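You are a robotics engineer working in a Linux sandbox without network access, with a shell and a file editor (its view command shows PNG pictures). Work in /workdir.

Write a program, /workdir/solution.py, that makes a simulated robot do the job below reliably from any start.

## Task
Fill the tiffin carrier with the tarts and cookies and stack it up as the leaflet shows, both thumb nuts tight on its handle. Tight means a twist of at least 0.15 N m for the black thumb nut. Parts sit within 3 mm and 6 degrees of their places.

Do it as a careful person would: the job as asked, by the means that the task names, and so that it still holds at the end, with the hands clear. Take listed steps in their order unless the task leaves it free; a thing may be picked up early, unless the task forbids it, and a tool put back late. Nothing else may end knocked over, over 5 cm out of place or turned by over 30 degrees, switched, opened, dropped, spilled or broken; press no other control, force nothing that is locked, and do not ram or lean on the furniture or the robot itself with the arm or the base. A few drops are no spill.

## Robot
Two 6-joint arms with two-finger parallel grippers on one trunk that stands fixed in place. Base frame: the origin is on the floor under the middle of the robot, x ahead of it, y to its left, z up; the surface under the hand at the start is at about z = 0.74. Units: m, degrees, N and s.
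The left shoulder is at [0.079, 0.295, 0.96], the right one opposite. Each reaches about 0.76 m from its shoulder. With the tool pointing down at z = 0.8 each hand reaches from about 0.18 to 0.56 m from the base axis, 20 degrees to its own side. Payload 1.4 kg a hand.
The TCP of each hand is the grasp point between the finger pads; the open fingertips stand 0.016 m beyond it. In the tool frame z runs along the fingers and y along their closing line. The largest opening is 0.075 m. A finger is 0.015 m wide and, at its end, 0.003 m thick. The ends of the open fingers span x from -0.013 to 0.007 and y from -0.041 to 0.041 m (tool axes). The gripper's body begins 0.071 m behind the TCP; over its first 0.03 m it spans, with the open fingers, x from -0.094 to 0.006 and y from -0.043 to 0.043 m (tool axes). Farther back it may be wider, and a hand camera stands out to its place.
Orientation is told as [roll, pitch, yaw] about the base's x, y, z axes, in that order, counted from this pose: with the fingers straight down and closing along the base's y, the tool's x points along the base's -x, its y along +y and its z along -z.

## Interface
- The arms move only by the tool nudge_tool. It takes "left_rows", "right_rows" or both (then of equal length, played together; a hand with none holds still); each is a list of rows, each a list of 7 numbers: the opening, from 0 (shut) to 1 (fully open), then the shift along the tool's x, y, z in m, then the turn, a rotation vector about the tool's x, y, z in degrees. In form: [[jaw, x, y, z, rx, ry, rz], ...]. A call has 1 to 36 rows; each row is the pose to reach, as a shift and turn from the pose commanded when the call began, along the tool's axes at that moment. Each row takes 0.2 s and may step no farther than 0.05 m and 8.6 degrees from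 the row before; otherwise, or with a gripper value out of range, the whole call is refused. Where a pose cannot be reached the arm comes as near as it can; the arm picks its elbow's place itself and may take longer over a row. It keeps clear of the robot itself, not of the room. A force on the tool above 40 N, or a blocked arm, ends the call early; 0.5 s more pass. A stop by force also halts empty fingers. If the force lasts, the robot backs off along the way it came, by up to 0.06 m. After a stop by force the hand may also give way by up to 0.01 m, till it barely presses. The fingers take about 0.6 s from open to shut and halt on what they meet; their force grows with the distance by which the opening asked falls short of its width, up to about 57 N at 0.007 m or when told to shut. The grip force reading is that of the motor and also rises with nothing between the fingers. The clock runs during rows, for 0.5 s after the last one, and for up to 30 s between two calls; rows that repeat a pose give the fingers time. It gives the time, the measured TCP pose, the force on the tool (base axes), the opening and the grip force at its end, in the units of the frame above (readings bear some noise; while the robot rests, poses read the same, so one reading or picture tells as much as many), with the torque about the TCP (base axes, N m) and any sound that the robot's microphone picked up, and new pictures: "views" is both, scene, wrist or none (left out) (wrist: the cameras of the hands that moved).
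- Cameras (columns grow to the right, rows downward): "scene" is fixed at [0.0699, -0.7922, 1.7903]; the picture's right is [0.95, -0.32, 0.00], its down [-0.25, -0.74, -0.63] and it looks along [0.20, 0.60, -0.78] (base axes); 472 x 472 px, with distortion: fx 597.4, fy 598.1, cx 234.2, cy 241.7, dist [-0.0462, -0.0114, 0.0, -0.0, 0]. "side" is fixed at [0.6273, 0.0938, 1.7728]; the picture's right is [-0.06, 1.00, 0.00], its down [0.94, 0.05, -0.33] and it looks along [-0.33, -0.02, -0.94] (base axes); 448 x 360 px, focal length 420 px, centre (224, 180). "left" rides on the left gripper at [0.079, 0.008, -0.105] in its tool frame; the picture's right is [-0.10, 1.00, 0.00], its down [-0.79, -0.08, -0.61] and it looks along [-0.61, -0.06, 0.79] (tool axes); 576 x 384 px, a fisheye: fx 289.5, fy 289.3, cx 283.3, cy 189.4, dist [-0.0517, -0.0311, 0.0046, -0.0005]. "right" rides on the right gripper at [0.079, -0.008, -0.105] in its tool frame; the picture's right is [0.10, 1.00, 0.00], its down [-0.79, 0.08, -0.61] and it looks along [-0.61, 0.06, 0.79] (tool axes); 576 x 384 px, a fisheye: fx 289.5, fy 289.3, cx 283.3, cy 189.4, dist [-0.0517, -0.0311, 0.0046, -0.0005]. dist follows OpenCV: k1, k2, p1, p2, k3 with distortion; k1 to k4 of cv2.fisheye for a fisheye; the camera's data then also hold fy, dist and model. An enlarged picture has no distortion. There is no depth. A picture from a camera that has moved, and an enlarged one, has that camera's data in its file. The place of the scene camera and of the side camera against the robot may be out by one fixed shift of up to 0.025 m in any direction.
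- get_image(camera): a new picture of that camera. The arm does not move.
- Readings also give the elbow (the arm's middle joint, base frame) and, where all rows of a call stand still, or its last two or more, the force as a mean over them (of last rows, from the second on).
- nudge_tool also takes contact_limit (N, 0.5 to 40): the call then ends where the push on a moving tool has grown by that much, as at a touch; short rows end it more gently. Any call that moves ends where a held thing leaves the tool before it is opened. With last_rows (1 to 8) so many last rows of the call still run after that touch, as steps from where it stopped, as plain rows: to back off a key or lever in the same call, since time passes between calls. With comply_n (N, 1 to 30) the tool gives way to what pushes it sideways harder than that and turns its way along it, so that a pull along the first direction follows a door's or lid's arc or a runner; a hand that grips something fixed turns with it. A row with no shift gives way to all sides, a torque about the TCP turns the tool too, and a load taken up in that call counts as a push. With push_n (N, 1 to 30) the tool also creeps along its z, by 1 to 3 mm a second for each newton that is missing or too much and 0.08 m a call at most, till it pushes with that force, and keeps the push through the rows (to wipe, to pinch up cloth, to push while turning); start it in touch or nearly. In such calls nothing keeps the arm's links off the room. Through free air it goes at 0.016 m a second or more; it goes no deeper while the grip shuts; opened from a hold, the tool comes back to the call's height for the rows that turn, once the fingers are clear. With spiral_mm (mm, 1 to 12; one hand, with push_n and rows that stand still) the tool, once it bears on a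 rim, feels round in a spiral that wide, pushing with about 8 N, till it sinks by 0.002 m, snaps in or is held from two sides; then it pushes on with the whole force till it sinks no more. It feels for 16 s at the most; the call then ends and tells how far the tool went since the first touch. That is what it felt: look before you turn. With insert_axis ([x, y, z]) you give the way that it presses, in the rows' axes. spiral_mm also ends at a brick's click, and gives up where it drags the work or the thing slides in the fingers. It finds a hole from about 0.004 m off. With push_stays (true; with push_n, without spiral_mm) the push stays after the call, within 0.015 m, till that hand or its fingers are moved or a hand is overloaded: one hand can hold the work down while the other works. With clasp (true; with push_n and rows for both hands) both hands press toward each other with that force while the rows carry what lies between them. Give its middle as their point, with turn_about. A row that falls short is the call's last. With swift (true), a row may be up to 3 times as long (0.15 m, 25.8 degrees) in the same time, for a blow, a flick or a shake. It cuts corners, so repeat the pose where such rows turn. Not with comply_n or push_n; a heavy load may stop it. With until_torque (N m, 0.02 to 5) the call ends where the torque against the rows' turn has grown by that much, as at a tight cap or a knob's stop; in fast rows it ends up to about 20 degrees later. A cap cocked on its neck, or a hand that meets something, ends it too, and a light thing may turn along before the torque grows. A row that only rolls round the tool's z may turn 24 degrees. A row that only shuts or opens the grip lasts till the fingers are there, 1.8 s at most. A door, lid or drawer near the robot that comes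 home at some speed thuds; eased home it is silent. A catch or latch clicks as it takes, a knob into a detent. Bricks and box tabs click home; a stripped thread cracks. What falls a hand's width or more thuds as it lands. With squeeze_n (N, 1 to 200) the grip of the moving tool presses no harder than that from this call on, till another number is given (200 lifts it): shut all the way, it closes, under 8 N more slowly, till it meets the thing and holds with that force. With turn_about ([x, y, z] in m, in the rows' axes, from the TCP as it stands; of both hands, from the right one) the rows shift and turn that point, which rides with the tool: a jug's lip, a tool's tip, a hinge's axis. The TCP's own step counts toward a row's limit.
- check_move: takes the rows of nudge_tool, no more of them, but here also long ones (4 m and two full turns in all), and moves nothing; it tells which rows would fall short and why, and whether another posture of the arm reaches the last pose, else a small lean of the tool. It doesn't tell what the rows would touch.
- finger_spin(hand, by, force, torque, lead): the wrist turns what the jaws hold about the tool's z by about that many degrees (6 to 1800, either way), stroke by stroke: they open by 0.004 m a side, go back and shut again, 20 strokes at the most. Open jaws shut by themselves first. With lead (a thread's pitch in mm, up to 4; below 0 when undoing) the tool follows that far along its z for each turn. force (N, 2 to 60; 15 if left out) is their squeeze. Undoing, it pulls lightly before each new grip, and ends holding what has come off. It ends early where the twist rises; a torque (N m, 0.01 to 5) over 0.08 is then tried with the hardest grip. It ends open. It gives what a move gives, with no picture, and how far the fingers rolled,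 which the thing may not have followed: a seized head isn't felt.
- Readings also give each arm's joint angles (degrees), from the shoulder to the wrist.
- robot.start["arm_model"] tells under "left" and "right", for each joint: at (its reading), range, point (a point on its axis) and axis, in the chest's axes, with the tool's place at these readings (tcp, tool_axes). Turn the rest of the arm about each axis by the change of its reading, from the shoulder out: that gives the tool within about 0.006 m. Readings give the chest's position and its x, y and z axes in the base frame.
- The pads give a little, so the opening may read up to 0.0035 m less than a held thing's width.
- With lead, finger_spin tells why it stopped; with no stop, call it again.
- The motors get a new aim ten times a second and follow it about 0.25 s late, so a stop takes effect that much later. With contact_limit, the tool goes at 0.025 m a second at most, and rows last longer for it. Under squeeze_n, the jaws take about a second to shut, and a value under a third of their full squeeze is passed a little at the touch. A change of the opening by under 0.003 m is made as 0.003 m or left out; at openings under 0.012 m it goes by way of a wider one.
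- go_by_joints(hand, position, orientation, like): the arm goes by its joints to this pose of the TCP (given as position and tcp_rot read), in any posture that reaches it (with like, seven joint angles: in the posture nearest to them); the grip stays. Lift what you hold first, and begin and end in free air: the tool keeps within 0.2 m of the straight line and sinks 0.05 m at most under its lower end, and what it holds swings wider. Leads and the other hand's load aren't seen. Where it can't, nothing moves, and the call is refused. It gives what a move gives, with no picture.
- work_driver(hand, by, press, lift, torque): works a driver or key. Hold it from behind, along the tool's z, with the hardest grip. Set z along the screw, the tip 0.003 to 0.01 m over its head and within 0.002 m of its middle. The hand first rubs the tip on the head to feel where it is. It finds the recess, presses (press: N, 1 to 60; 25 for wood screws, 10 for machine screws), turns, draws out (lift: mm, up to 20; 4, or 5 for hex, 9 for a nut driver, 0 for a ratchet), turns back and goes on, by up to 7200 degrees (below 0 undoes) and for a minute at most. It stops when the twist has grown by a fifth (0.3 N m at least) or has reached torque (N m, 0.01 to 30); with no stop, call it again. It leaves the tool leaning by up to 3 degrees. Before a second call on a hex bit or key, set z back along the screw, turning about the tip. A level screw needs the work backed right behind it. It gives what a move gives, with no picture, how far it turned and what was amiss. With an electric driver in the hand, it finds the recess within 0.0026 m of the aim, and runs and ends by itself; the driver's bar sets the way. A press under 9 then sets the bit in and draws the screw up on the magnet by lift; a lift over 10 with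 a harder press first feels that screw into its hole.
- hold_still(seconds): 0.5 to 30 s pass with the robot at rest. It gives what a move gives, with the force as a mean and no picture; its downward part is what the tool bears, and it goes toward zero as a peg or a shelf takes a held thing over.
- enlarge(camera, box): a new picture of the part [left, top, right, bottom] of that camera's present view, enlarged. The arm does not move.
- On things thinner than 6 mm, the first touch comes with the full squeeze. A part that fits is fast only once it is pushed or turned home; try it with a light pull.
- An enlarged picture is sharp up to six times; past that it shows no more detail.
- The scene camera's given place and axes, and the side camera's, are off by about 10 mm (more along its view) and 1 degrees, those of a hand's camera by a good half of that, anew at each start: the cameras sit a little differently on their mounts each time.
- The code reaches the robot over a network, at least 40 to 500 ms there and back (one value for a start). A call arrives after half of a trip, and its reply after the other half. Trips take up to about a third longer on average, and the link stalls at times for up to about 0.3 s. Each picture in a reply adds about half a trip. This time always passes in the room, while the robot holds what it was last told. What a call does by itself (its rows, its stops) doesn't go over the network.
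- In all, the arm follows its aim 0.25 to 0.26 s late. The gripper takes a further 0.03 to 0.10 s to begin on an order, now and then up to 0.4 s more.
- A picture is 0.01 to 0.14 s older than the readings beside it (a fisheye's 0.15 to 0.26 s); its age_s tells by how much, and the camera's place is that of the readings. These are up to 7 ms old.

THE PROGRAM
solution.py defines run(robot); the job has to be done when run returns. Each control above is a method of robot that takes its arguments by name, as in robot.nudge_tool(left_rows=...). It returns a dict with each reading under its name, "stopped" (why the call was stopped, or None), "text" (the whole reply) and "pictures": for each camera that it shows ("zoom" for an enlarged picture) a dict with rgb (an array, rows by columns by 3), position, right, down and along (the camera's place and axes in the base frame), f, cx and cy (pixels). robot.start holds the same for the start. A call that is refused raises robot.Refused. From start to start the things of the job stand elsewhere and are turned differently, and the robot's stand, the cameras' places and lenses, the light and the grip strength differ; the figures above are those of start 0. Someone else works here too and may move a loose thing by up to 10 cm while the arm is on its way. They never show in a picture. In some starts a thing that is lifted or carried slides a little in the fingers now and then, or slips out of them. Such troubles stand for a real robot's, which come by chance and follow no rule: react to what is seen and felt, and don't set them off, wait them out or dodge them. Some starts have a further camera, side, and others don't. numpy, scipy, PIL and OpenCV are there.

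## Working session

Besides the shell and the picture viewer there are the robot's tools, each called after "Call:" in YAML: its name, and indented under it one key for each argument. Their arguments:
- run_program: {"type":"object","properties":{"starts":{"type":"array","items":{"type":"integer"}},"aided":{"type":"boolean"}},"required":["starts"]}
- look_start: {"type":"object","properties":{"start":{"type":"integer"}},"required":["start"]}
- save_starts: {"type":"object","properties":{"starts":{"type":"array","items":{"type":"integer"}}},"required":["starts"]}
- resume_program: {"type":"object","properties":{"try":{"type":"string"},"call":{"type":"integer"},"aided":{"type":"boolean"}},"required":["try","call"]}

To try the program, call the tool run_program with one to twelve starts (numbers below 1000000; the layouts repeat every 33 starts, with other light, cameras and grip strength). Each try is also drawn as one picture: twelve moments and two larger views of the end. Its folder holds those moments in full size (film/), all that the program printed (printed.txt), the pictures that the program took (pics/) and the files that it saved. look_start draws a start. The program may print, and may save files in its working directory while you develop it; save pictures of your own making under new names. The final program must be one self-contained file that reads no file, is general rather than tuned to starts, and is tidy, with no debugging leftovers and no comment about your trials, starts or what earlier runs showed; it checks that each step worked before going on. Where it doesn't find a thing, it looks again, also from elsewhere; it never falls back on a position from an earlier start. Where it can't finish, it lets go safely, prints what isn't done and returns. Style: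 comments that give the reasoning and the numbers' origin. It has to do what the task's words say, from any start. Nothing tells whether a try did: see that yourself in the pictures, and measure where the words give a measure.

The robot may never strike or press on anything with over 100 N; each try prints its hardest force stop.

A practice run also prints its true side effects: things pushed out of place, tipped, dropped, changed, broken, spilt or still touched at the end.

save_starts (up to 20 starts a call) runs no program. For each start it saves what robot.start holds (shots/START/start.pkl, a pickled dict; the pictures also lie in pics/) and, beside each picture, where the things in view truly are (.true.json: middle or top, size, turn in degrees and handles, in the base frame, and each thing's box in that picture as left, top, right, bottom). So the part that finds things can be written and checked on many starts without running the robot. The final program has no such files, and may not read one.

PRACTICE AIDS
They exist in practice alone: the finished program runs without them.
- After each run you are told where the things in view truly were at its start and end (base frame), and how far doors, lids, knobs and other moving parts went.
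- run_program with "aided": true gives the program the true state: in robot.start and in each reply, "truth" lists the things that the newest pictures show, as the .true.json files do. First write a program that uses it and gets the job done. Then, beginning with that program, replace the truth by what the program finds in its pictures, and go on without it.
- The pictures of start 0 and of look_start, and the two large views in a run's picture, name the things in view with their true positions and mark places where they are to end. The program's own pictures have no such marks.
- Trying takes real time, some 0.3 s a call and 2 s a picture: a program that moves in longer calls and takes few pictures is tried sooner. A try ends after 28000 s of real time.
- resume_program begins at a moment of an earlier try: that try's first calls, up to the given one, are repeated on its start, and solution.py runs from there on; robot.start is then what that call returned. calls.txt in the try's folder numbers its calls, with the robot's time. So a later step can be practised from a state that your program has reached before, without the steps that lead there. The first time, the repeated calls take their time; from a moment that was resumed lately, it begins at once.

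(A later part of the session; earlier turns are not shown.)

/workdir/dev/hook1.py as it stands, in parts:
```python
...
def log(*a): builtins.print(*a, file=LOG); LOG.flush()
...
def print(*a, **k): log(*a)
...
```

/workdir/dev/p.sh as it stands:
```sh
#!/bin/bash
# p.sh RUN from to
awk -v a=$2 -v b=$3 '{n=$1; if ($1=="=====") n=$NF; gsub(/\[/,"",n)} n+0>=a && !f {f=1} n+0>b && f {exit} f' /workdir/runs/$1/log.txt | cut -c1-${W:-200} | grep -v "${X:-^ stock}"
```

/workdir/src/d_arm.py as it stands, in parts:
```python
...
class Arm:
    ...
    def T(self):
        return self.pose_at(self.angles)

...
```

```bash
cd /workdir; grep -n "=====\|Setback\| pick \|grip 0.0\|stock" runs/047_start104/log.txt | cut -c1-150 | head -110
```

```text
1:===== first_survey [] 0
2: stock 489.3 103.3 -4.8 yellow 326.3 293.6 740.0 0.00; green 325.6 442.2 740.0 0.00; pink 629.6 474.6 740.0 0.00; lid 576.8 316.8 740.0 0.00; handle
3:===== seat_base [] 42
4: 42 pick handle at 371.7 139.1 740.0 lean 0 left cost 2.9 yaw 0 tilt 47 -> 572.0 -8.0 740.0 lean 0 yaw -0 tilt 47
7:   51 grip 0.0 -> 57.4 F 58.1
13: 61 pick base at 489.3 103.3 740.0 lean 0 left cost 10.5 yaw -95 tilt 10 -> 412.0 128.0 740.0 lean 0 yaw -25 tilt 10
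16:   72 grip 0.0 -> 5.3 F 58.0
23:===== stack ['green'] 83
24: 83 pick green at 325.6 442.2 740.0 lean 0 left cost 1.7 yaw 74 tilt -0 -> 413.1 126.9 750.6 lean 0 yaw -24 tilt 0
27:   92 grip 0.0 -> 2.3 F 58.7
62:===== put_in ['pineapple'] 121
63: 121 pick pineapple at 598.0 -101.7 740.0 lean 0 right cost 11.4 yaw 4 tilt 32 -> 443.1 139.4 754.4 lean 0 yaw 24 tilt 32
65: 127 pick pineapple at 598.9 -102.2 740.7 lean 0 right cost 10.9 yaw 3 tilt 33 -> 443.1 139.4 754.4 lean 0 yaw 24 tilt 32
69:   141 grip 0.0 -> 23.6 F 5.3
94:===== put_in ['pineapple'] 169
95: 169 pick pineapple at 314.5 118.8 740.0 lean 0 left cost 8.6 yaw 57 tilt 20 -> 422.5 100.3 755.3 lean 1 yaw -57 tilt 20
97: 176 pick pineapple at 314.7 118.4 740.3 lean 0 left cost 8.3 yaw 57 tilt 20 -> 422.5 100.3 755.3 lean 1 yaw -57 tilt 20
101:   186 grip 0.0 -> 26.6 F 2.4
126:===== put_in ['pineapple'] 210
127: 210 pick pineapple at 251.9 -26.5 740.0 lean 0 left cost 9.9 yaw -60 tilt 0 -> 402.8 156.8 753.9 lean 0 yaw -70 tilt 0
130: 221 pick pineapple at 248.8 -26.1 739.2 lean 0 left cost 10.1 yaw -78 tilt 20 -> 384.2 116.2 754.1 lean 0 yaw -12 tilt 21
134:   235 grip 0.0 -> 25.5 F 3.2
151:===== put_in ['pineapple'] 249
152: 249 pick pineapple at 332.0 72.0 740.0 lean 0 left cost 10.5 yaw -89 tilt 10 -> 402.7 157.8 753.7 lean 0 yaw -38 tilt 11
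154: 254 pick pineapple at 333.9 64.9 762.5 lean 179 left cost 49.3 yaw -43 tilt 49 -> 277.9 0.0 756.7 lean 100 yaw 0 tilt -30
158:   264 grip 0.0 -> 27.0 F 1.9
164: 273 pick pineapple at 277.9 0.0 756.7 lean 100 right cost 1.6 yaw 0 tilt 5 -> False
166: 279 pick pineapple at 282.7 4.2 752.6 lean 81 right cost 37.3 yaw 0 tilt 6 -> 277.9 0.0 752.9 lean 82 yaw 0 tilt 7
170:   289 grip 0.0 -> 24.3 F 3.7
176: 298 pick pineapple at 277.9 0.0 752.9 lean 82 right cost 1.3 yaw 0 tilt 7 -> False
180: 312 pick pineapple at 275.3 2.9 751.9 lean 81 left cost 37.7 yaw -1 tilt 6 -> 525.6 101.4 752.9 lean 82 yaw -15 tilt 7
184:   322 grip 0.0 -> 18.6 F 5.6
190: 331 pick pineapple at 525.6 101.4 752.9 lean 82 left cost 1.1 yaw -15 tilt 7 -> False
194: 343 pick pineapple at 524.0 96.7 756.1 lean 80 left cost 16.1 yaw -20 tilt 35 -> 267.0 -3.9 744.4 lean 24 yaw -105 tilt -21
198:   354 grip 0.0 -> 19.8 F 3.9
204: 364 pick pineapple at 267.0 -3.9 744.4 lean 24 left cost 10.5 yaw -59 tilt 27 -> 402.7 157.8 753.7 lean 0 yaw -38 tilt 11
208: 379 pick pineapple at 268.6 1.8 737.3 lean 2 left cost 10.3 yaw -90 tilt 2 -> 402.7 157.8 753.7 lean 0 yaw -70 tilt 0
212:   396 grip 0.0 -> 20.1 F 2.6
237:===== review [] 423
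268:===== put_in ['pineapple'] 450
269: 450 pick pineapple at 398.5 156.6 754.5 lean 0 left cost 21.3 yaw -44 tilt 20 -> 402.6 155.1 754.1 lean 1 yaw -50 tilt 21
279:   461 grip 0.0 -> 20.1 F 6.4
305:===== put_in ['pineapple'] 481
306: 481 pick pineapple at 385.9 114.6 754.4 lean 0 left cost 22.9 yaw 45 tilt 10 -> 387.7 111.9 754.4 lean 1 yaw 53 tilt 10
316:   494 grip 0.0 -> 26.2 F 2.1
342:===== review [] 521
371:===== stack ['yellow'] 547
372: 547 pick yellow at 326.3 293.6 740.0 lean 0 left cost 1.4 yaw 91 tilt 10 -> 414.6 126.2 780.3 lean 1 yaw -22 tilt 11
375:   557 grip 0.0 -> 2.3 F 57.3
405:===== put_in ['chocolate'] 580
406: 580 pick chocolate at 531.1 207.3 740.0 lean 0 left cost 6.6 yaw -3 tilt 20 -> 387.0 112.8 784.2 lean 1 yaw 19 tilt 21
408: 584 pick chocolate at 533.0 207.5 742.5 lean 1 left cost 6.5 yaw -6 tilt 21 -> 387.0 112.8 784.2 lean 1 yaw 19 tilt 21
412:   594 grip 0.0 -> 25.1 F 2.5
437:===== put_in ['chocolate'] 619
438: 619 pick chocolate at 295.2 -115.4 740.0 lean 0 left cost 11.7 yaw -14 tilt 10 -> 403.4 154.6 784.1 lean 0 yaw -51 tilt 11
440: 623 pick chocolate at 298.7 -117.5 750.5 lean 26 left cost 7.2 yaw -93 tilt 21 -> 427.6 96.4 784.6 lean 0 yaw -55 tilt 21
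444:   636 grip 0.0 -> 22.0 F 11.4
461:===== put_in ['chocolate'] 654
462: 654 pick chocolate at 586.9 208.0 740.0 lean 0 left cost 6.5 yaw -27 tilt 20 -> 404.3 153.0 783.7 lean 1 yaw -65 tilt 21
464: 659 pick chocolate at 589.6 207.8 743.7 lean 1 left cost 6.5 yaw -24 tilt 21 -> 404.3 153.0 783.7 lean 1 yaw -65 tilt 21
468:   671 grip 0.0 -> 26.2 F 2.2
489:===== put_in ['chocolate'] 692
490: 692 pick chocolate at 329.3 -60.4 748.0 lean 0 left cost 9.9 yaw -90 tilt 26 -> 445.9 137.0 784.7 lean 1 yaw 23 tilt 26
492: 697 pick chocolate at 328.9 -64.1 752.8 lean 1 left cost 7.0 yaw -84 tilt 21 -> 445.9 137.0 784.7 lean 1 yaw 10 tilt 20
496:   708 grip 0.0 -> 25.1 F 3.0
521:===== review [] 728
536:===== put_in ['chocolate'] 737
537: 737 pick chocolate at 405.1 152.8 784.8 lean 0 left cost 13.3 yaw -72 tilt 20 -> 403.7 154.8 784.4 lean 1 yaw -65 tilt 21
547:   749 grip 0.0 -> 26.2 F 2.1
573:===== review [] 774
588:===== put_in ['chocolate'] 782
589: 782 pick chocolate at 406.2 151.8 784.7 lean 0 left cost 14.2 yaw -72 tilt 20 -> 403.6 154.7 784.4 lean 1 yaw -65 tilt 21
599:   794 grip 0.0 -> 27.4 F 0.8
625:===== review [] 818
640:===== stack ['pink'] 826
641: 826 pick pink at 629.6 474.6 740.0 lean 0 left cost 1.1 yaw -14 tilt 32 -> 415.4 125.6 810.7 lean 1 yaw -22 tilt 33
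644:   838 grip 0.0 -> 1.9 F 58.0
719:===== put_in ['cashew'] 891
720: 891 pick cashew at 270.1 67.6 740.0 lean 0 left cost 4.9 yaw -60 tilt 20 -> 428.5 96.4 815.1 lean 1 yaw -68 tilt 21
722: 896 pick cashew at 271.8 64.3 742.1 lean 1 left cost 4.7 yaw -61 tilt 21 -> 428.5 96.4 815.1 lean 1 yaw -68 tilt 21
726:   905 grip 0.0 -> 23.6 F 4.7
747:===== put_in ['cashew'] 928
748: 928 pick cashew at 403.8 -161.9 740.0 lean 0 left cost 5.4 yaw -90 tilt 26 -> 445.1 136.1 814.6 lean 1 yaw 22 tilt 26
750: 933 pick cashew at 403.5 -161.5 752.6 lean 24 right cost 7.7 yaw -32 tilt 14 -> 386.8 112.1 814.6 lean 1 yaw 22 tilt 26
754:   946 grip 0.0 -> 25.5 F 2.9
779:===== put_in ['cashew'] 972
780: 972 pick cashew at 640.7 20.3 740.0 lean 0 left cost 13.7 yaw -15 tilt 37 -> 443.0 138.1 815.5 lean 1 yaw 23 tilt 37
782: 980 pick cashew at 641.8 19.0 746.1 lean 1 left cost 11.9 yaw -15 tilt 38 -> 443.0 138.1 815.5 lean 1 yaw 23 tilt 37
786:   989 grip 0.0 -> 25.5 F 2.7
807:===== put_in ['cashew'] 1009
808: 1009 pick cashew at 449.4 -51.3 748.0 lean 0 left cost 8.4 yaw -105 tilt -0 -> 402.9 154.9 814.7 lean 0 yaw -82 tilt 0
810: 1014 pick cashew at 447.8 -55.5 752.0 lean 3 left cost 6.4 yaw -103 tilt 3 -> 402.9 154.9 814.7 lean 0 yaw -82 tilt 0
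814:   1031 grip 0.0 -> 25.1 F 2.9
831:===== review [] 1049
846:===== stack ['lid'] 1058
847: 1058 pick lid at 576.8 316.8 740.0 lean 0 left cost 1.0 yaw 30 tilt 10 -> 414.2 124.4 840.5 lean 0 yaw -83 tilt 10
850:   1071 grip 0.0 -> 18.6 F 58.1
890:===== stack ['handle'] 1108
891: 1108 pick handle at 572.0 -8.0 740.0 lean 0 left cost 1.1 yaw -0 tilt 32 -> 415.6 124.8 847.6 lean 1 yaw -22 tilt 32
894:   1118 grip 0.0 -> 57.4 F 57.7
944:===== start_nut [] 1153
945: 1153 pick nut at 262.5 147.1 740.0 lean 0 left cost 0.8 yaw -60 tilt 10 -> 390.0 64.8 855.8 lean 1 yaw -68 tilt 11
947: 1158 pick nut at 264.1 143.3 740.5 lean 1 left cost 0.7 yaw -60 tilt 10 -> 390.0 64.8 855.8 lean 1 yaw -68 tilt 11
951:   1169 grip 0.0 -> 22.8 F 28.1
977:===== start_nut [] 1194
978: 1194 pick nut at 279.8 207.2 740.0 lean 0 left cost 1.1 yaw 30 tilt 0 -> 441.0 185.3 854.4 lean 0 yaw -23 tilt 0
980: 1198 pick nut at 281.1 206.6 739.6 lean 0 left cost 1.0 yaw 30 tilt 0 -> 441.0 185.3 854.4 lean 0 yaw 22 tilt -0
984:   1207 grip 0.0 -> 22.8 F 27.6
1011:Setback with putting on the nuts: the nut did not stay on its rod.
1012:===== recover [] 1229
```

```bash
cd /workdir; grep -n -i "squeez" dev/x*.py | cut -c1-200 | head -30
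```

```text
dev/x11.py:17:    L.grip(0, squeeze_n=200); state(L); R.grip(0, squeeze_n=200); state(R)
dev/x16.py:7:    methods = [('sq1', lambda a: rows(a, [0] * 4, squeeze_n=1)), ('sq2', lambda a: rows(a, [0] * 4, squeeze_n=2)),
dev/x16.py:8:               ('pre32 sq1', lambda a: rows(a, [32] * 2, squeeze_n=1) and rows(a, [0] * 4, squeeze_n=1)),
dev/x16.py:9:               ('steps sq200', lambda a: rows(a, [32.5, 32.5, 32.5, 29.4, 29.4, 29.4, 26.3, 26.3, 26.3], squeeze_n=200)),
dev/x16.py:10:               ('steps sq3', lambda a: rows(a, [32.5, 32.5, 32.5, 29.4, 29.4, 29.4, 26.3, 26.3, 26.3], squeeze_n=3)),
dev/x16.py:11:               ('ramp sq200', lambda a: rows(a, [32, 32, *np.linspace(32, 26.3, 14)], squeeze_n=200)),
dev/x16.py:12:               ('pos26 sq1', lambda a: rows(a, [26] * 4, squeeze_n=1))]
dev/x19.py:12:            arm.grip(0, rows=4, squeeze_n=1 + (k % 2)); out.append(st(arm))
dev/x20.py:27:            if ramp: arm.grip(.032, rows=2, squeeze_n=sq)
dev/x20.py:28:            arm.grip(target * MM, rows=3, squeeze_n=sq); out.append(st(arm))
dev/x22.py:9:        'S2': lambda a, k: [rows(a, [0] * 3, squeeze_n=2)],
dev/x22.py:10:        'S2.5': lambda a, k: [rows(a, [0] * 3, squeeze_n=2.5)],
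dev/x22.py:11:        'S3': lambda a, k: [rows(a, [0] * 3, squeeze_n=3)],
dev/x22.py:12:        'S1.6': lambda a, k: [rows(a, [0] * 3, squeeze_n=1.6)],
dev/x22.py:13:        'P28': lambda a, k: [rows(a, [28.3] * 3, squeeze_n=200)],
dev/x4.py:44:    def pick(s, arm, t, g, P, squeeze):
dev/x4.py:50:        arm.grip(0, rows=4, squeeze_n=squeeze); state(arm, 'gripped'); held = inv(arm.T) @ t.T
dev/x4.py:78:    def fill(s, name, level, which, squeeze=3):
dev/x4.py:83:        held = s.pick(arm, t, g, P0, squeeze)
dev/x6.py:10:def stroke(arm, point, ya, yb, tilt, squeeze, drop=0, **kw):
dev/x6.py:12:    arm.opening = 0; arm.play([np.eye(4)] + [inv(H[0]) @ T for T in H[1:] + H[-1:]], squeeze_n=squeeze, **kw)
dev/x6a.py:10:def stroke(arm, point, ya, yb, tilt, squeeze, drop=0, **kw):
dev/x6a.py:12:    arm.opening = 0; arm.play([np.eye(4)] + [inv(H[0]) @ T for T in H[1:] + H[-1:]], squeeze_n=squeeze, **kw)
```

```bash
cd /workdir; cat > /tmp/gr.py <<'E'
import glob,re,numpy as np
rows=[]
for f in sorted(glob.glob('runs/04[3-7]_*/log.txt')+glob.glob('runs/039_*/log.txt')):
    last=None
    for l in open(f):
        m=re.match(r' (\d+) pick (\w+) at (\S+) (\S+) (\S+) lean (\d+) (\w+) cost (\S+) yaw (\S+) tilt (\S+)',l)
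        if m: last=m.groups()
        m=re.match(r'   (\d+) grip 0.0 -> (\S+) F (\S+)',l)
        if m and last and last[1] in('pineapple','chocolate','cashew'):
            rows.append((float(m[3]),float(m[2]),f.split('/')[1],m[1],last[1],last[5],last[9],last[4]))
rows.sort(reverse=True)
print(len(rows)); 
for r in rows[:22]: print(r)
F=np.array([r[0] for r in rows]); W=np.array([r[1] for r in rows])
print(np.percentile(F,[0,5,25,50,75,95,99]), np.percentile(W,[0,1,5,25,50,75,95,100]))
for lo in range(18,30): 
    s=(W>=lo)&(W<lo+1)
    if s.any(): print(lo,s.sum(),F[s].min(),np.median(F[s]),F[s].max())
E
python /tmp/gr.py
```

```text
466
(46.0, 0.0, '043_start83', '591', 'pineapple', '176', '48', '769.5')
(45.8, 0.0, '043_start77', '747', 'chocolate', '178', '53', '763.7')
(45.5, 0.0, '043_start77', '811', 'chocolate', '178', '53', '763.8')
(45.0, 0.0, '043_start77', '882', 'chocolate', '179', '49', '764.1')
(34.7, 0.0, '043_start77', '1016', 'chocolate', '178', '48', '763.6')
(32.6, 0.0, '047_start116', '548', 'pineapple', '0', '26', '756.0')
(31.8, 0.0, '047_start116', '425', 'pineapple', '0', '26', '756.1')
(25.4, 0.0, '043_start69', '457', 'pineapple', '0', '20', '759.5')
(23.5, 0.0, '043_start83', '853', 'pineapple', '81', '51', '752.7')
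(22.4, 0.0, '047_start131', '234', 'pineapple', '1', '-0', '747.3')
(22.3, 0.0, '043_start98', '1015', 'cashew', '0', '10', '815.5')
(19.2, 21.1, '043_start98', '1147', 'cashew', '0', '10', '816.5')
(17.8, 23.1, '043_start88', '800', 'chocolate', '0', '20', '786.8')
(16.5, 0.0, '047_start110', '1636', 'cashew', '0', '-0', '811.6')
(15.8, 22.6, '047_start116', '239', 'pineapple', '20', '27', '745.8')
(15.8, 0.0, '043_start77', '675', 'chocolate', '178', '53', '764.9')
(14.8, 0.0, '043_start77', '952', 'chocolate', '178', '53', '764.1')
(14.7, 0.0, '043_start77', '567', 'chocolate', '178', '53', '763.7')
(14.6, 0.0, '047_start111', '415', 'pineapple', '0', '27', '756.7')
(13.6, 20.6, '043_start68', '562', 'pineapple', '0', '20', '755.3')
(13.1, 20.7, '043_start88', '499', 'pineapple', '0', '20', '756.6')
(12.7, 22.4, '043_start88', '243', 'pineapple', '0', '20', '757.3')
[ 0.     1.2    1.8    2.9    3.4   10.625 33.335] [ 0.   0.  18.9 24.7 25.2 26.4 27.  35. ]
18 1 5.6 5.6 5.6
19 1 3.9 3.9 3.9
20 5 2.6 6.4 13.6
21 3 3.9 5.1 19.2
22 10 3.1 5.949999999999999 15.8
23 25 1.0 5.3 17.8
24 112 1.2 3.3 4.9
25 141 1.5 2.8 3.8
26 103 0.7 1.7 3.3
27 40 0.7 1.3 2.3
29 1 1.2 1.2 1.2
```

```bash
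cd /workdir; dev/p.sh 047_start104 619 654 | cut -c1-170; grep -n "^63[0-9] \|^ *63[0-9]" runs/047_start104/calls.log | cut -c1-260 | head; dev/p.sh 047_start116 215 250 | cut -c1-170
```

```text
   619 fit base 0.69 d 0.5 0.2 -0.1 -0.3 -0.3 0.1
   619 fit chocolate 0.84 d 0.4 0.1 0.0 -0.1 -0.0 0.0
        vs truth -1.0 0.2 -0.3 along -0.4
      AFTER 22.1 -22.0 42.1
===== put_in ['chocolate'] 619
 619 pick chocolate at 295.2 -115.4 740.0 lean 0 left cost 11.7 yaw -14 tilt 10 -> 403.4 154.6 784.1 lean 0 yaw -51 tilt 11
   623 examine chocolate doubt 0.03 -> chocolate lean 26 score 0.75 lead 0.46 d -1.0 -1.8 9.5 (1.1s)
 623 pick chocolate at 298.7 -117.5 750.5 lean 26 left cost 7.2 yaw -93 tilt 21 -> 427.6 96.4 784.6 lean 0 yaw -55 tilt 21
   628 fit chocolate 0.76 d -1.2 -2.0 0.5 0.3 2.1 0.2
   631 fit chocolate 0.78 d 0.4 -0.1 -0.3 0.1 0.3 0.0
   635 fit chocolate 0.79 d -0.2 0.3 0.3 -0.0 -0.1 -0.0
   636 grip 0.0 -> 22.0 F 11.4
   639 fit chocolate 0.83 d -1.0 1.0 -1.2 -0.1 1.1 -0.1
      in hand 0.4 -0.1 0.1 -0.0 -0.1 0.1
   643 fit base 0.72 d 0.8 -1.5 0.3 -0.7 -0.3 -0.0
   643 fit chocolate 0.75 d -0.1 -1.1 -0.3 -0.5 0.7 -0.0
        vs truth -1.1 0.8 -0.3 along -0.9
      in hand -0.2 -0.1 0.7 -0.0 -0.1 0.1
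   650 fit base 0.71 d 0.3 -0.3 -0.0 -0.8 -0.4 -0.1
   650 fit chocolate 0.74 d -0.3 -0.4 0.0 -0.7 0.2 -0.1
        vs truth -0.1 -0.1 -0.5 along 0.3
      in hand -0.3 -0.1 0.8 -0.0 -0.1 0.1
      SET chocolate 22.9 22.0 44.3 yaw -55 tilt 21
   651 grip 35.4 -> 35.7 F 0.1
   654 fit base 0.72 d -0.3 -0.1 -0.5 -0.7 -0.2 0.0
   654 fit chocolate 0.51 d 0.0 1.3 -0.0 -0.0 -0.1 -0.0
        vs truth 0.9 1.7 -0.3 along -0.5
      AFTER 21.1 21.8 41.6
===== put_in ['chocolate'] 654
 654 pick chocolate at 586.9 208.0 740.0 lean 0 left cost 6.5 yaw -27 tilt 20 -> 404.3 153.0 783.7 lean 1 yaw -65 tilt 21
700:632 left rows 13 pos [0.2784, -0.1148, 0.7742] rot [17.0, -21.2, -99.4] F [-0.6, 0.5, -0.2] w 41.0 gf 0.0 
702:636 left rows 3 pos [0.2785, -0.1149, 0.7744] rot [17.0, -21.2, -99.4] F [-0.9, 1.3, 0.1] w 22.0 gf 11.4 {'squeeze_n': 1.8}
703:637 left rows 8 pos [0.2781, -0.1136, 0.8172] rot [16.9, -21.1, -99.4] F [0.3, 1.0, -0.9] w 20.9 gf 6.1 
   216 fit base 0.67 d 0.1 -0.1 0.2 -0.1 -0.3 -0.0
   216 fit pineapple 0.74 d -0.1 -0.1 -0.0 0.8 0.5 -0.1
        vs truth 0.5 -1.0 -0.0 along 0.6
      in hand 0.2 0.0 -1.3 0.0 -0.1 0.1
      SET pineapple 23.0 22.0 14.1 yaw -12 tilt 20
   217 grip 35.4 -> 35.2 F 0.0
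   220 fit base 0.67 d -0.0 -0.4 -0.0 -0.3 -0.2 -0.1
   220 fit pineapple 0.76 d -0.7 -0.5 -0.0 0.0 -0.0 -0.0
        vs truth -0.1 0.4 -0.3 along 0.1
      AFTER 22.5 21.4 11.8
===== put_in ['pineapple'] 220
 220 pick pineapple at 565.2 -365.3 740.0 lean 0 right cost 13.5 yaw -86 tilt 26 -> 409.5 -25.3 755.8 lean 0 yaw -6 tilt 27
   225 examine pineapple doubt 0.09 -> pineapple lean 20 score 0.57 lead 0.19 d -1.6 2.3 5.2 (0.6s)
 225 pick pineapple at 563.6 -359.5 745.8 lean 20 right cost 10.3 yaw -89 tilt 27 -> 347.9 -72.0 740.0 lean 0 yaw 30 tilt 47
   228 fit pineapple 0.69 d -0.2 -0.2 1.6 -0.9 0.1 0.0
   231 fit pineapple 0.75 d 0.3 0.8 -0.2 -0.2 -0.6 -0.2
   238 fit pineapple 0.72 d -0.2 -1.0 -0.9 -0.4 0.3 0.1
   239 grip 0.0 -> 22.6 F 15.8
   242 fit pineapple 0.76 d -0.2 0.9 0.6 0.7 2.0 -3.7
      in hand -0.3 -0.2 -0.5 0.2 -0.3 -0.1
   247 fit pineapple 0.75 d 0.1 0.1 -0.5 -2.5 2.0 -1.8
      in hand -0.3 0.0 0.4 0.2 -0.3 -0.1
   249 grip 35.4 -> 35.5 F 0.0
 250 pick pineapple at 347.9 -72.0 740.0 lean 0 left cost 8.2 yaw -57 tilt 20 -> 425.0 -67.1 756.0 lean 0 yaw -127 tilt 20
```

```bash
cd /workdir; python - <<'E'
import cv2,numpy as np
ims=[cv2.imread('/workdir/runs/%s/o_%04d.jpg'%x) for x in [('047_start104',623),('047_start104',635),('047_start104',639),('047_start116',225),('047_start116',238),('047_start116',242)]]
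ims=[cv2.resize(i,(420,420)) for i in ims]
cv2.imwrite('/tmp/a.png',np.vstack([np.hstack(ims[:3]),np.hstack(ims[3:])]))
E
grep -n "^23[6-9] \|^24[0-1] " runs/047_start116/calls.log | cut -c1-200
```

```text
268:236 right rows 10 pos [0.5648, -0.3529, 0.7654] rot [-2.3, -27.1, -86.5] F [-2.5, 0.5, -0.4] w 41.4 gf 0.0 
270:239 right rows 3 pos [0.5652, -0.3527, 0.7656] rot [-2.1, -27.1, -86.5] F [-2.2, 0.4, 0.5] w 22.6 gf 15.8 {'squeeze_n': 1.8}
271:240 right rows 8 pos [0.5633, -0.3527, 0.8073] rot [-2.7, -27.1, -86.3] F [0.3, -0.6, -1.2] w 20.7 gf 6.0 
```

View /tmp/a.png

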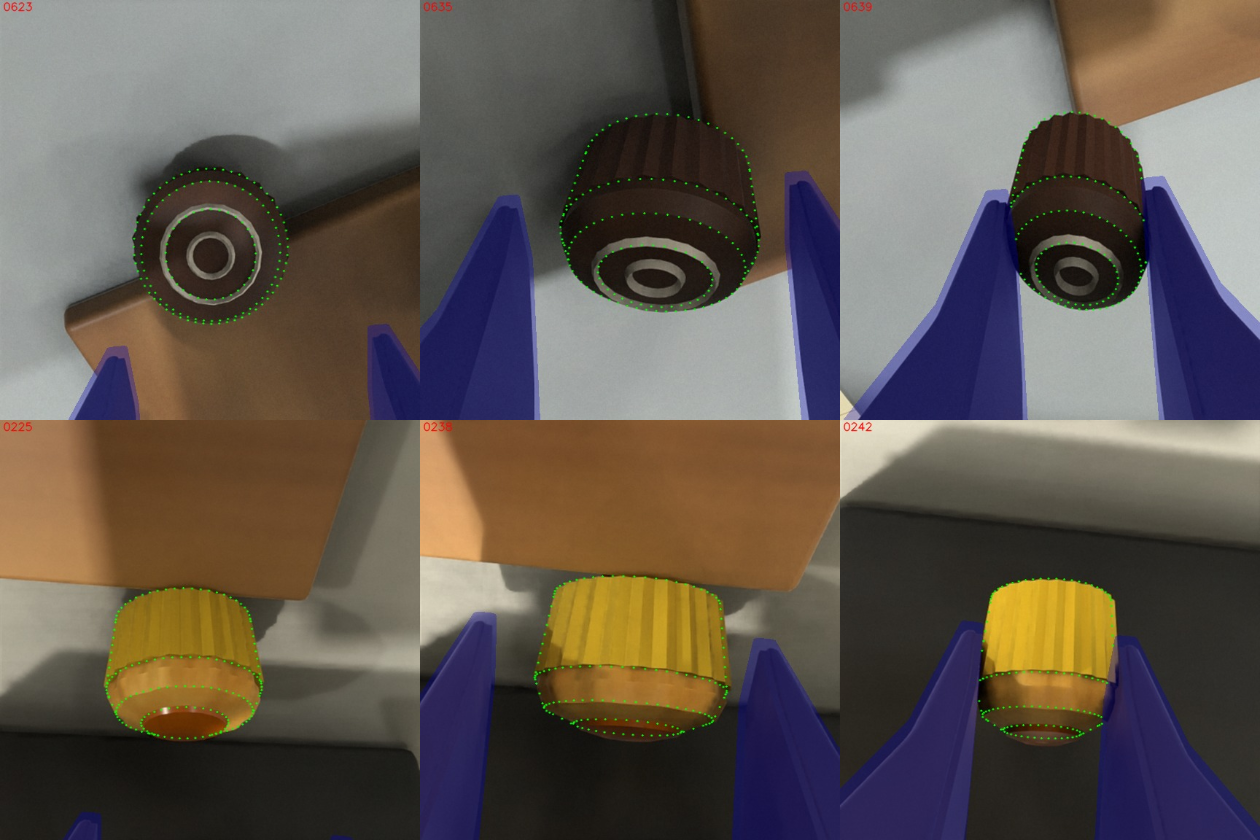

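```bash
cd /workdir; sed -n 630,640p runs/047_start104/calls.txt | cut -c1-220; cat dev/hook0.py | head -60; cat dev/x22.py
```

```text
630 1305.1 s enlarge
631 1305.3 s enlarge
632 1308.7 s nudge_tool
633 1308.9 s enlarge
634 1309.0 s enlarge
635 1309.2 s enlarge
636 1311.9 s nudge_tool
637 1314.2 s nudge_tool
638 1314.3 s enlarge
639 1314.5 s enlarge
640 1316.6 s nudge_tool
# ---- development only ----
import pickle, time
np.set_printoptions(suppress=True, linewidth=200, precision=2)
CALLS = open('calls.log', 'w') if 'STARTS' not in globals() and 'Fake' not in globals() and 'src' not in globals() else None
class Spy:
    def __init__(s, robot, start=None, n=0):
        s.robot = robot; s.start = start or robot.start; s.Refused = robot.Refused; s.n = n
    def __getattr__(s, name):
        if name.startswith('__') or name == 'robot': raise AttributeError(name)
        def f(**kw):
            r = getattr(s.robot, name)(**kw); s.n += 1; s.last = r
            if name == 'nudge_tool':
                for q in ('left', 'right'):
                    if q + '_rows' in kw: CALLS.write('%d %s rows %d pos %s rot %s F %s w %.1f gf %.1f %s\n' % (s.n, q, len(kw[q + '_rows']), r[q + '_position'], r[q + '_tcp_rot'], r[q + '_ft_force'], r[q + '_grip_width'] * 1000, r[q + '_grip_force'], {k: v for k, v in kw.items() if 'rows' not in k} or '')); CALLS.flush()
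            odd = [l for l in r['text'].split('\n') if l and not l.startswith(('t:', 'left_', 'right_', 'chest ', 'left joints allow', 'right joints allow', 'stops so far'))]
            if odd and name not in ('enlarge', 'get_image'): print('  [%d %s] %s' % (s.n, name, ' | '.join(odd)[:400]))
            return r
        return f
SHOTS = []
def overlay(view, things, name, others=True):
    im = view.rgb.copy()
    im[view.blocked > 0] = im[view.blocked > 0] * 0.7 + np.array([0, 0, 60])
    for k, t in enumerate(things):
        X = apply(t.T, t.outline(view, [o for o in things if o is not t and others], spacing=4)[0])
        for a in view.project(X): cv2.circle(im, tuple(np.round(a * 16).astype(int)), 13, [(0, 255, 0), (255, 0, 255), (0, 255, 255)][k % 3], -1, cv2.LINE_AA, 4)
    cv2.putText(im, name, (4, 14), 0, 0.5, (255, 0, 0), 1, cv2.LINE_AA)
    cv2.imwrite('o_%s.jpg' % name, im[..., ::-1], [1, 92])
    return im
def d6(A, B):
    d = gap(A, B); return np.r_[d[:3] * 1000, d[3:]]
def p6(T): return np.r_[pos(T) * 1000, Rotation.from_matrix(T[:3, :3]).as_euler('xyz', degrees=True)]
def state(a, tag=''):
    r = a.reply; print(tag, 'n', a.robot.n, 'T', p6(a.T @ TOOL_DOWN), 'F', r[a.side + '_ft_force'], 'Tq', r[a.side + '_ft_torque'], 'w', a.width, r[a.side + '_grip_force'])
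def run(robot):
    J = make(robot); J.first_survey(); checkpoint(J)
    def st(arm): return '%.1f/%.1f%s' % (arm.width * 1000, arm.reply[arm.side + '_grip_force'], '!' if arm.reply['stopped'] else '')
    def rows(arm, ws, jig=0.0, **k):
        t0 = arm.reply['t']
        arm.call('nudge_tool', **{arm.side + '_rows': [[w / 75, jig * .001 * ((len(ws) - i + 1) % 2 or len(ws) == 1), 0, 0, 0, 0, jig * ((len(ws) - i + 1) % 2 or len(ws) == 1)] for i, w in enumerate(ws)]}, **k); arm.opening = ws[-1] * MM
        return st(arm) + '@%.1f' % (arm.reply['t'] - t0)
    variants = {
        'S2': lambda a, k: [rows(a, [0] * 3, squeeze_n=2)],
        'S2.5': lambda a, k: [rows(a, [0] * 3, squeeze_n=2.5)],
        'S3': lambda a, k: [rows(a, [0] * 3, squeeze_n=3)],
        'S1.6': lambda a, k: [rows(a, [0] * 3, squeeze_n=1.6)],
        'P28': lambda a, k: [rows(a, [28.3] * 3, squeeze_n=200)],
    }
    order = list(variants) * 2
    ps = [t for t in J.loose if t.kind == 'pastry' and t.doubt < .1]
    ps.sort(key=lambda t: norm(pos(t.T)[:2] - MIDDLE))
    for t in ps:
        if not order: break
        try:
            t.examined = True
            ms = J.takes(t, t.T)
            if not ms or ms[0].cost > 9: continue
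            m = ms[0]; arm, g = m.arm, m.grasp; t.T = m.start
            J.go(arm, raised(t.T @ g.T, HOVER), g.opening)
            if not J.look_at_part(arm, t): continue
            arm.follow([raised(t.T @ g.T, CLOSE)], pace=.01, shake=True, rest=0)
            if not J.look_at_part(arm, t): continue
            P = t.T @ g.T; arm.follow([P], pace=.01, shake=True, rest=0); arm.settle(P, within=1.4 * MM)
            v = order.pop(0); log('VAR', v, t.name, f1(pos(t.T) * 1000), arm.side)
            for k in range(42):
                out = variants[v](arm, k)
                if k % 14 == 6:
                    arm.follow([raised(P, .02)], pace=.01); out.append('up ' + st(arm)); arm.follow([P], pace=.005, shake=True); out.append('down ' + st(arm))
                log('RES', v, ' '.join(out))
                w = arm.width; rows(arm, [41.4 - 3 * (k % 3)] * 2)
                if w < .0226: break
            arm.follow([raised(arm.T, .045)])
        except (Failed, robot.Refused) as e:
            log('ERR', e)
def print(*a, **k): log(*a)
```

```bash
cd /workdir; cat > /tmp/gr2.py <<'E'
import glob,re,numpy as np
rows=[]
for f in sorted(glob.glob('runs/04[3-7]_*/log.txt')):
    last=None; d=f[:-8]
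    try: T={int(l.split()[0]):float(l.split()[1]) for l in open(d+'/calls.txt') if l[:1].isdigit()}
    except Exception as e: continue
    C={}
    for l in open(d+'/calls.log'):
        m=re.match(r'(\d+) (\w+) rows (\d+) pos \[(.*?)\] rot \[(.*?)\] F \[(.*?)\] w (\S+) gf (\S+)',l)
        if m: C[int(m[1])]=(float(m[7]),float(m[8]),eval(m[6]))
    for l in open(f):
        m=re.match(r' (\d+) pick (\w+) at (\S+) (\S+) (\S+) lean (\d+) (\w+) cost (\S+) yaw (\S+) tilt (\S+)',l)
        if m: last=m.groups()
        m=re.match(r'   (\d+) grip 0.0 -> (\S+) F (\S+)',l)
        if m and last and last[1] in('pineapple','chocolate','cashew'):
            n=int(m[1])
            if n not in T or n-1 not in T or n+1 not in C: continue
            w0=C[max(k for k in C if k<n)][0]
            rows.append((float(m[3]),float(m[2]),round(T[n]-T[n-1],1),w0,C[n+1][0],C[n+1][1],int(last[5]),f.split('/')[1],n,last[1],last[6]))
import pickle; pickle.dump(rows,open('/tmp/gr.pkl','wb'))
rows=[r for r in rows if r[1]>0]
print(len(rows))
for r in sorted(rows,key=lambda r:r[4])[:40]: print(r)
A=np.array([r[:7] for r in rows])
for name,s in (('41 upright',(A[:,3]>39)&(A[:,6]<10)),('41 lean',(A[:,3]>39)&(A[:,6]>=10)&(A[:,6]<40)),('side',(A[:,3]>39)&(A[:,6]>=40)),('35',A[:,3]<39)):
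    print(name,s.sum(),'dur',np.percentile(A[s,2],[0,25,50,75,100]),'w after',np.percentile(A[s,4],[0,5,25,50,75,100]))
E
python /tmp/gr2.py
```

```text
424
(1.5, 26.6, 2.3, 35.3, 0.0, 25.1, 0, '043_start69', 455, 'pineapple', 'left')
(3.9, 21.1, 2.4, 34.8, 0.0, 3.2, 0, '047_start110', 1698, 'cashew', 'left')
(1.3, 27.1, 2.2, 35.6, 0.0, 14.6, 0, '047_start111', 413, 'pineapple', 'left')
(1.2, 29.2, 6.6, 35.9, 0.0, 31.5, 0, '047_start116', 421, 'pineapple', 'left')
(2.7, 24.8, 2.1, 41.2, 0.0, 23.2, 1, '047_start131', 232, 'pineapple', 'right')
(3.1, 26.6, 6.7, 35.9, 6.7, 0.0, 0, '047_start116', 543, 'pineapple', 'left')
(5.6, 18.6, 3.1, 40.7, 18.6, 5.8, 81, '047_start104', 322, 'pineapple', 'left')
(3.9, 19.8, 2.3, 40.7, 19.8, 3.8, 80, '047_start104', 354, 'pineapple', 'left')
(6.4, 20.1, 3.0, 36.1, 19.8, 6.1, 0, '047_start104', 461, 'pineapple', 'left')
(1.0, 23.5, 2.7, 35.7, 20.1, 5.2, 26, '043_start88', 870, 'chocolate', 'right')
(2.6, 20.1, 2.6, 41.4, 20.1, 3.6, 2, '047_start104', 396, 'pineapple', 'left')
(13.1, 20.7, 2.9, 35.0, 20.4, 5.9, 0, '043_start88', 499, 'pineapple', 'left')
(5.8, 22.8, 2.8, 36.0, 20.4, 6.5, 0, '043_start88', 826, 'chocolate', 'left')
(15.8, 22.6, 2.9, 41.4, 20.7, 6.0, 20, '047_start116', 239, 'pineapple', 'right')
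(11.4, 22.0, 2.7, 41.0, 20.9, 6.1, 26, '047_start104', 636, 'chocolate', 'left')
(19.2, 21.1, 3.3, 35.6, 21.1, 5.7, 0, '043_start98', 1147, 'cashew', 'left')
(12.7, 22.4, 2.7, 35.0, 21.8, 5.0, 0, '043_start88', 243, 'pineapple', 'left')
(17.8, 23.1, 2.9, 35.7, 21.8, 5.8, 0, '043_start88', 800, 'chocolate', 'left')
(3.1, 22.1, 2.3, 35.4, 22.1, 2.7, 19, '043_start88', 917, 'chocolate', 'right')
(10.4, 23.4, 2.8, 36.0, 22.1, 4.8, 0, '047_start111', 479, 'pineapple', 'left')
(2.8, 25.2, 2.3, 41.1, 22.4, 4.8, 1, '043_start88', 686, 'chocolate', 'right')
(1.0, 27.4, 2.6, 36.0, 22.4, 5.7, 0, '043_start92', 728, 'chocolate', 'left')
(6.2, 22.5, 2.9, 35.6, 22.5, 5.9, 1, '047_start102', 1155, 'cashew', 'left')
(3.7, 24.3, 2.1, 40.7, 22.8, 14.3, 81, '047_start104', 289, 'pineapple', 'right')
(5.5, 23.0, 2.7, 36.0, 23.0, 6.2, 0, '043_start78', 280, 'pineapple', 'left')
(4.0, 22.8, 2.4, 42.0, 23.0, 4.5, 1, '043_start92', 805, 'chocolate', 'left')
(3.8, 24.8, 2.4, 35.0, 23.0, 15.4, 0, '043_start98', 1009, 'cashew', 'left')
(1.2, 26.9, 2.2, 35.4, 23.1, 4.7, 0, '043_start88', 524, 'pineapple', 'left')
(3.0, 25.0, 2.3, 41.3, 23.1, 6.3, 0, '047_start101', 222, 'pineapple', 'left')
(1.7, 26.5, 2.3, 35.2, 23.3, 5.5, 0, '043_start69', 560, 'pineapple', 'left')
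(5.7, 23.3, 2.8, 41.8, 23.3, 5.6, 1, '043_start71', 1014, 'cashew', 'left')
(6.1, 23.3, 3.2, 36.3, 23.3, 5.9, 1, '047_start110', 993, 'cashew', 'right')
(2.0, 27.8, 2.0, 34.5, 23.6, 6.2, 0, '043_start70', 244, 'pineapple', 'left')
(5.3, 23.6, 2.7, 41.0, 23.6, 4.9, 0, '047_start104', 141, 'pineapple', 'right')
(4.7, 23.6, 2.7, 41.0, 23.6, 5.9, 1, '047_start104', 905, 'cashew', 'left')
(5.5, 23.6, 2.9, 41.8, 23.6, 5.5, 1, '047_start126', 204, 'pineapple', 'left')
(5.3, 23.7, 2.7, 40.9, 23.7, 4.6, 0, '043_start70', 198, 'pineapple', 'right')
(3.7, 23.7, 1.9, 36.0, 23.7, 3.3, 177, '043_start83', 563, 'pineapple', 'right')
(4.9, 23.7, 3.0, 35.2, 23.7, 5.0, 15, '047_start110', 1565, 'cashew', 'left')
(4.2, 23.7, 2.5, 35.9, 23.7, 4.1, 17, '047_start116', 724, 'pineapple', 'right')
41 upright 271 dur [1.9 2.2 2.3 2.4 3.1] w after [ 0.  23.8 24.8 25.2 26.3 27.4]
41 lean 18 dur [2.1 2.2 2.4 2.6 2.9] w after [20.7   20.87  24.8   25.    25.575 26.6  ]
side 17 dur [1.  2.1 2.3 2.4 3.1] w after [18.6  19.56 24.8  25.2  27.   41.  ]
35 118 dur [1.9 2.2 2.4 2.7 6.7] w after [ 0.    20.055 24.5   25.5   26.6   27.4  ]
```

```bash
cd /workdir; ls -d runs/04[0-2]_* | tr '\n' ' '; cat dev/x21.py | sed -n 1,22p; for r in 040 041 042; do echo == $r; cat runs/${r}_*/log.txt | grep "^RES" | awk '{print $2}' | sort | uniq -c; done
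```

```text
runs/040_start1 runs/040_start13 runs/040_start15 runs/040_start16 runs/040_start18 runs/040_start21 runs/040_start25 runs/040_start29 runs/040_start3 runs/040_start9 runs/041_start13 runs/041_start15 runs/041_start16 runs/041_start29 runs/041_start9 runs/042_start13 runs/042_start15 runs/042_start16 runs/042_start18 runs/042_start9 def run(robot):
    J = make(robot); J.first_survey(); checkpoint(J)
    def st(arm): return '%.1f/%.1f%s' % (arm.width * 1000, arm.reply[arm.side + '_grip_force'], '!' if arm.reply['stopped'] else '')
    def rows(arm, ws, jig=0.0, **k):
        arm.call('nudge_tool', **{arm.side + '_rows': [[w / 75, 0, 0, 0, 0, 0, jig * (i % 2)] for i, w in enumerate(ws)]}, **k); arm.opening = ws[-1] * MM; return st(arm)
    variants = {
        'A': lambda a: [rows(a, [26.4] * 4)],
        'B': lambda a: [rows(a, [32.6] * 3), rows(a, [29.5] * 3), rows(a, [26.4] * 3)],
        'H': lambda a: [rows(a, [31] * 3), rows(a, [26.4] * 4)],
        'C': lambda a: [rows(a, [35.7] * 2 + [32.6] * 4 + [29.5] * 4 + [26.4] * 4)],
        'E': lambda a: [rows(a, [30.5] * 3), rows(a, [27.4] * 4)],
        'D': lambda a: [rows(a, list(np.linspace(38, 26.4, 20)) + [26.4] * 2)],
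    }
    order = list('BHCEDA')
    ps = [t for t in J.loose if t.kind == 'pastry' and t.doubt < .1]
    ps.sort(key=lambda t: norm(pos(t.T)[:2] - MIDDLE))
    for t in ps:
        if not order: break
        try:
            t.examined = True
            ms = J.takes(t, t.T)
            if not ms or ms[0].cost > 6: continue
== 040
    140 A
    140 B
    140 C
    140 D
    140 E
    140 H
== 041
    216 J
    168 J1
    216 P1
    240 S1
    240 S2
== 042
    252 P28
    285 S1.6
    345 S2
    167 S2.5
    223 S3
```

```bash
cd /workdir; for v in A D; do echo "== $v"; grep -h "^RES $v " runs/040_start13/log.txt | awk '{printf "%s ", $3}'; echo; done;  for v in A B H C E D; do echo "== $v"; grep -h "^RES $v " runs/040_*/log.txt | grep -v " up " | awk '{print $NF}' | tr '/' ' ' | awk '{printf "%d\n", $1*2+.5}' | sort -n | uniq -c | awk '{printf "%.1f:%d ", $2/2, $1}'; echo; done; for v in S1.6 S2 S3 P28; do echo "== $v"; grep -h "^RES $v " runs/042_*/log.txt | awk '{print $3}' | tr '/' ' ' | awk '{printf "%d\n", $1*2+.5}' | sort -n | uniq -c | awk '{printf "%.1f:%d ", $2/2, $1}'; echo; done; grep -h "^RES S2 " runs/042_start13/log.txt | cut -c8- | tr '\n' ';' | cut -c1-1200
```

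```text
== A
1.2s 1.7s 1.1s 1.2s 1.7s 1.2s 1.7s 1.7s 1.7s 1.6s 1.7s 1.6s 1.7s 1.6s 
== D
10.1s 5.1s 10.3s 5.1s 5.1s 5.1s 5.1s 5.1s 5.1s 5.1s 5.0s 5.1s 5.1s 5.1s 
== A
24.0:1 25.0:15 25.5:31 26.0:12 26.5:58 27.0:3 
== B
24.0:5 24.5:1 25.0:2 25.5:27 26.0:36 26.5:46 27.0:3 
== H
24.5:2 25.0:28 25.5:17 26.0:8 26.5:61 27.0:4 
== C
25.0:5 25.5:11 26.0:24 26.5:69 27.0:11 
== E
24.0:1 25.5:1 26.0:15 26.5:13 27.0:16 27.5:64 28.0:10 
== D
25.0:3 25.5:16 26.0:47 26.5:44 27.0:3 27.5:4 28.5:3 
== S1.6
15.5:1 22.0:1 24.0:11 24.5:22 25.0:94 25.5:34 26.0:6 26.5:71 27.0:41 27.5:4 
== S2
12.5:1 21.5:1 22.5:1 23.0:1 24.0:6 24.5:26 25.0:115 25.5:62 26.0:4 26.5:60 27.0:61 27.5:7 
== S3
20.5:1 21.0:1 21.5:1 22.0:3 22.5:13 23.0:42 23.5:33 24.0:45 24.5:12 25.0:31 25.5:9 26.0:14 26.5:18 
== P28
26.5:10 27.0:2 27.5:1 28.0:80 28.5:158 29.5:1 
24.0/5.1@2.6;25.4/2.9@2.1;25.2/2.9@1.9;25.0/3.3@1.6;25.4/2.5@2.1;25.2/3.6@1.9;25.0/3.7@1.7 up 25.0/4.0 down 25.0/3.3;25.4/3.0@2.1;25.2/3.0@1.9;25.0/3.2@1.7;25.4/2.5@2.2;25.2/3.2@1.9;26.6/1.7@1.9;25.2/3.0@2.1;25.0/2.8@1.9;25.4/2.5@1.7;26.9/0.9@2.1;24.7/3.1@1.9;26.9/1.0@1.6;24.7/4.0@2.1;25.4/3.0@1.9 up 25.4/3.3 down 25.4/2.6;25.2/2.8@1.8;24.7/3.4@2.3;25.4/2.6@1.9;25.2/3.5@1.7;24.7/3.7@2.1;25.4/3.1@1.9;25.2/3.8@1.7;25.0/3.1@2.1;25.4/2.8@1.9;26.9/1.3@1.7;25.4/2.1@2.1;25.2/3.7@1.9;25.0/2.7@1.7;27.1/1.8@2.1 up 27.1/1.6 down 27.1/1.9;26.6/1.4@1.7;25.2/3.3@1.7;25.0/3.3@2.1;24.7/3.8@1.9;26.9/1.2@1.7;26.6/2.2@2.2;25.2/3.1@1.9;25.0/3.6@2.1;24.7/3.5@2.0;25.4/3.2@1.9;25.2/3.3@1.7;25.7/2.6@2.4;26.9/1.5@2.1;25.4/2.1@1.5 up 25.7/3.2 down 25.7/2.6;25.2/3.2@2.1;25.0/3.8@1.9;24.7/4.0@1.7;27.1/1.9@2.1;24.7/4.3@1.9;27.1/1.3@1.7;24.7/3.9@2.1;27.1/1.5@1.9;25.0/3.7@1.7;27.1/1.4@2.3;25.7/3.1@1.8;25.2/3.1@1.7;26.6/1.5@1.9;27.1/1.6@2.1 up 27.1/1.0 down 27.1/1.6;24.7/3.6@1.7;25.4/2.3@2.1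;25.2/3.2@1.9;24.7/3.5@1.8;25.4/2.8@2.1;26.9/1.5@2.1;24.7/4.2@1.9;25.2/3.0@2.1;25.0/3.5@1.9;24.7/3.9@1.7;26.4/2.5@2.1;25.0/3.0@1.9;24.7/3.8@1.7;25.4/3.4@2.0 up 25.4/2.6 down 25.4/2.5;25.2/3.5@1.9;25.0/4.0@1.6;27.1/1.4@2.1;25.0
```

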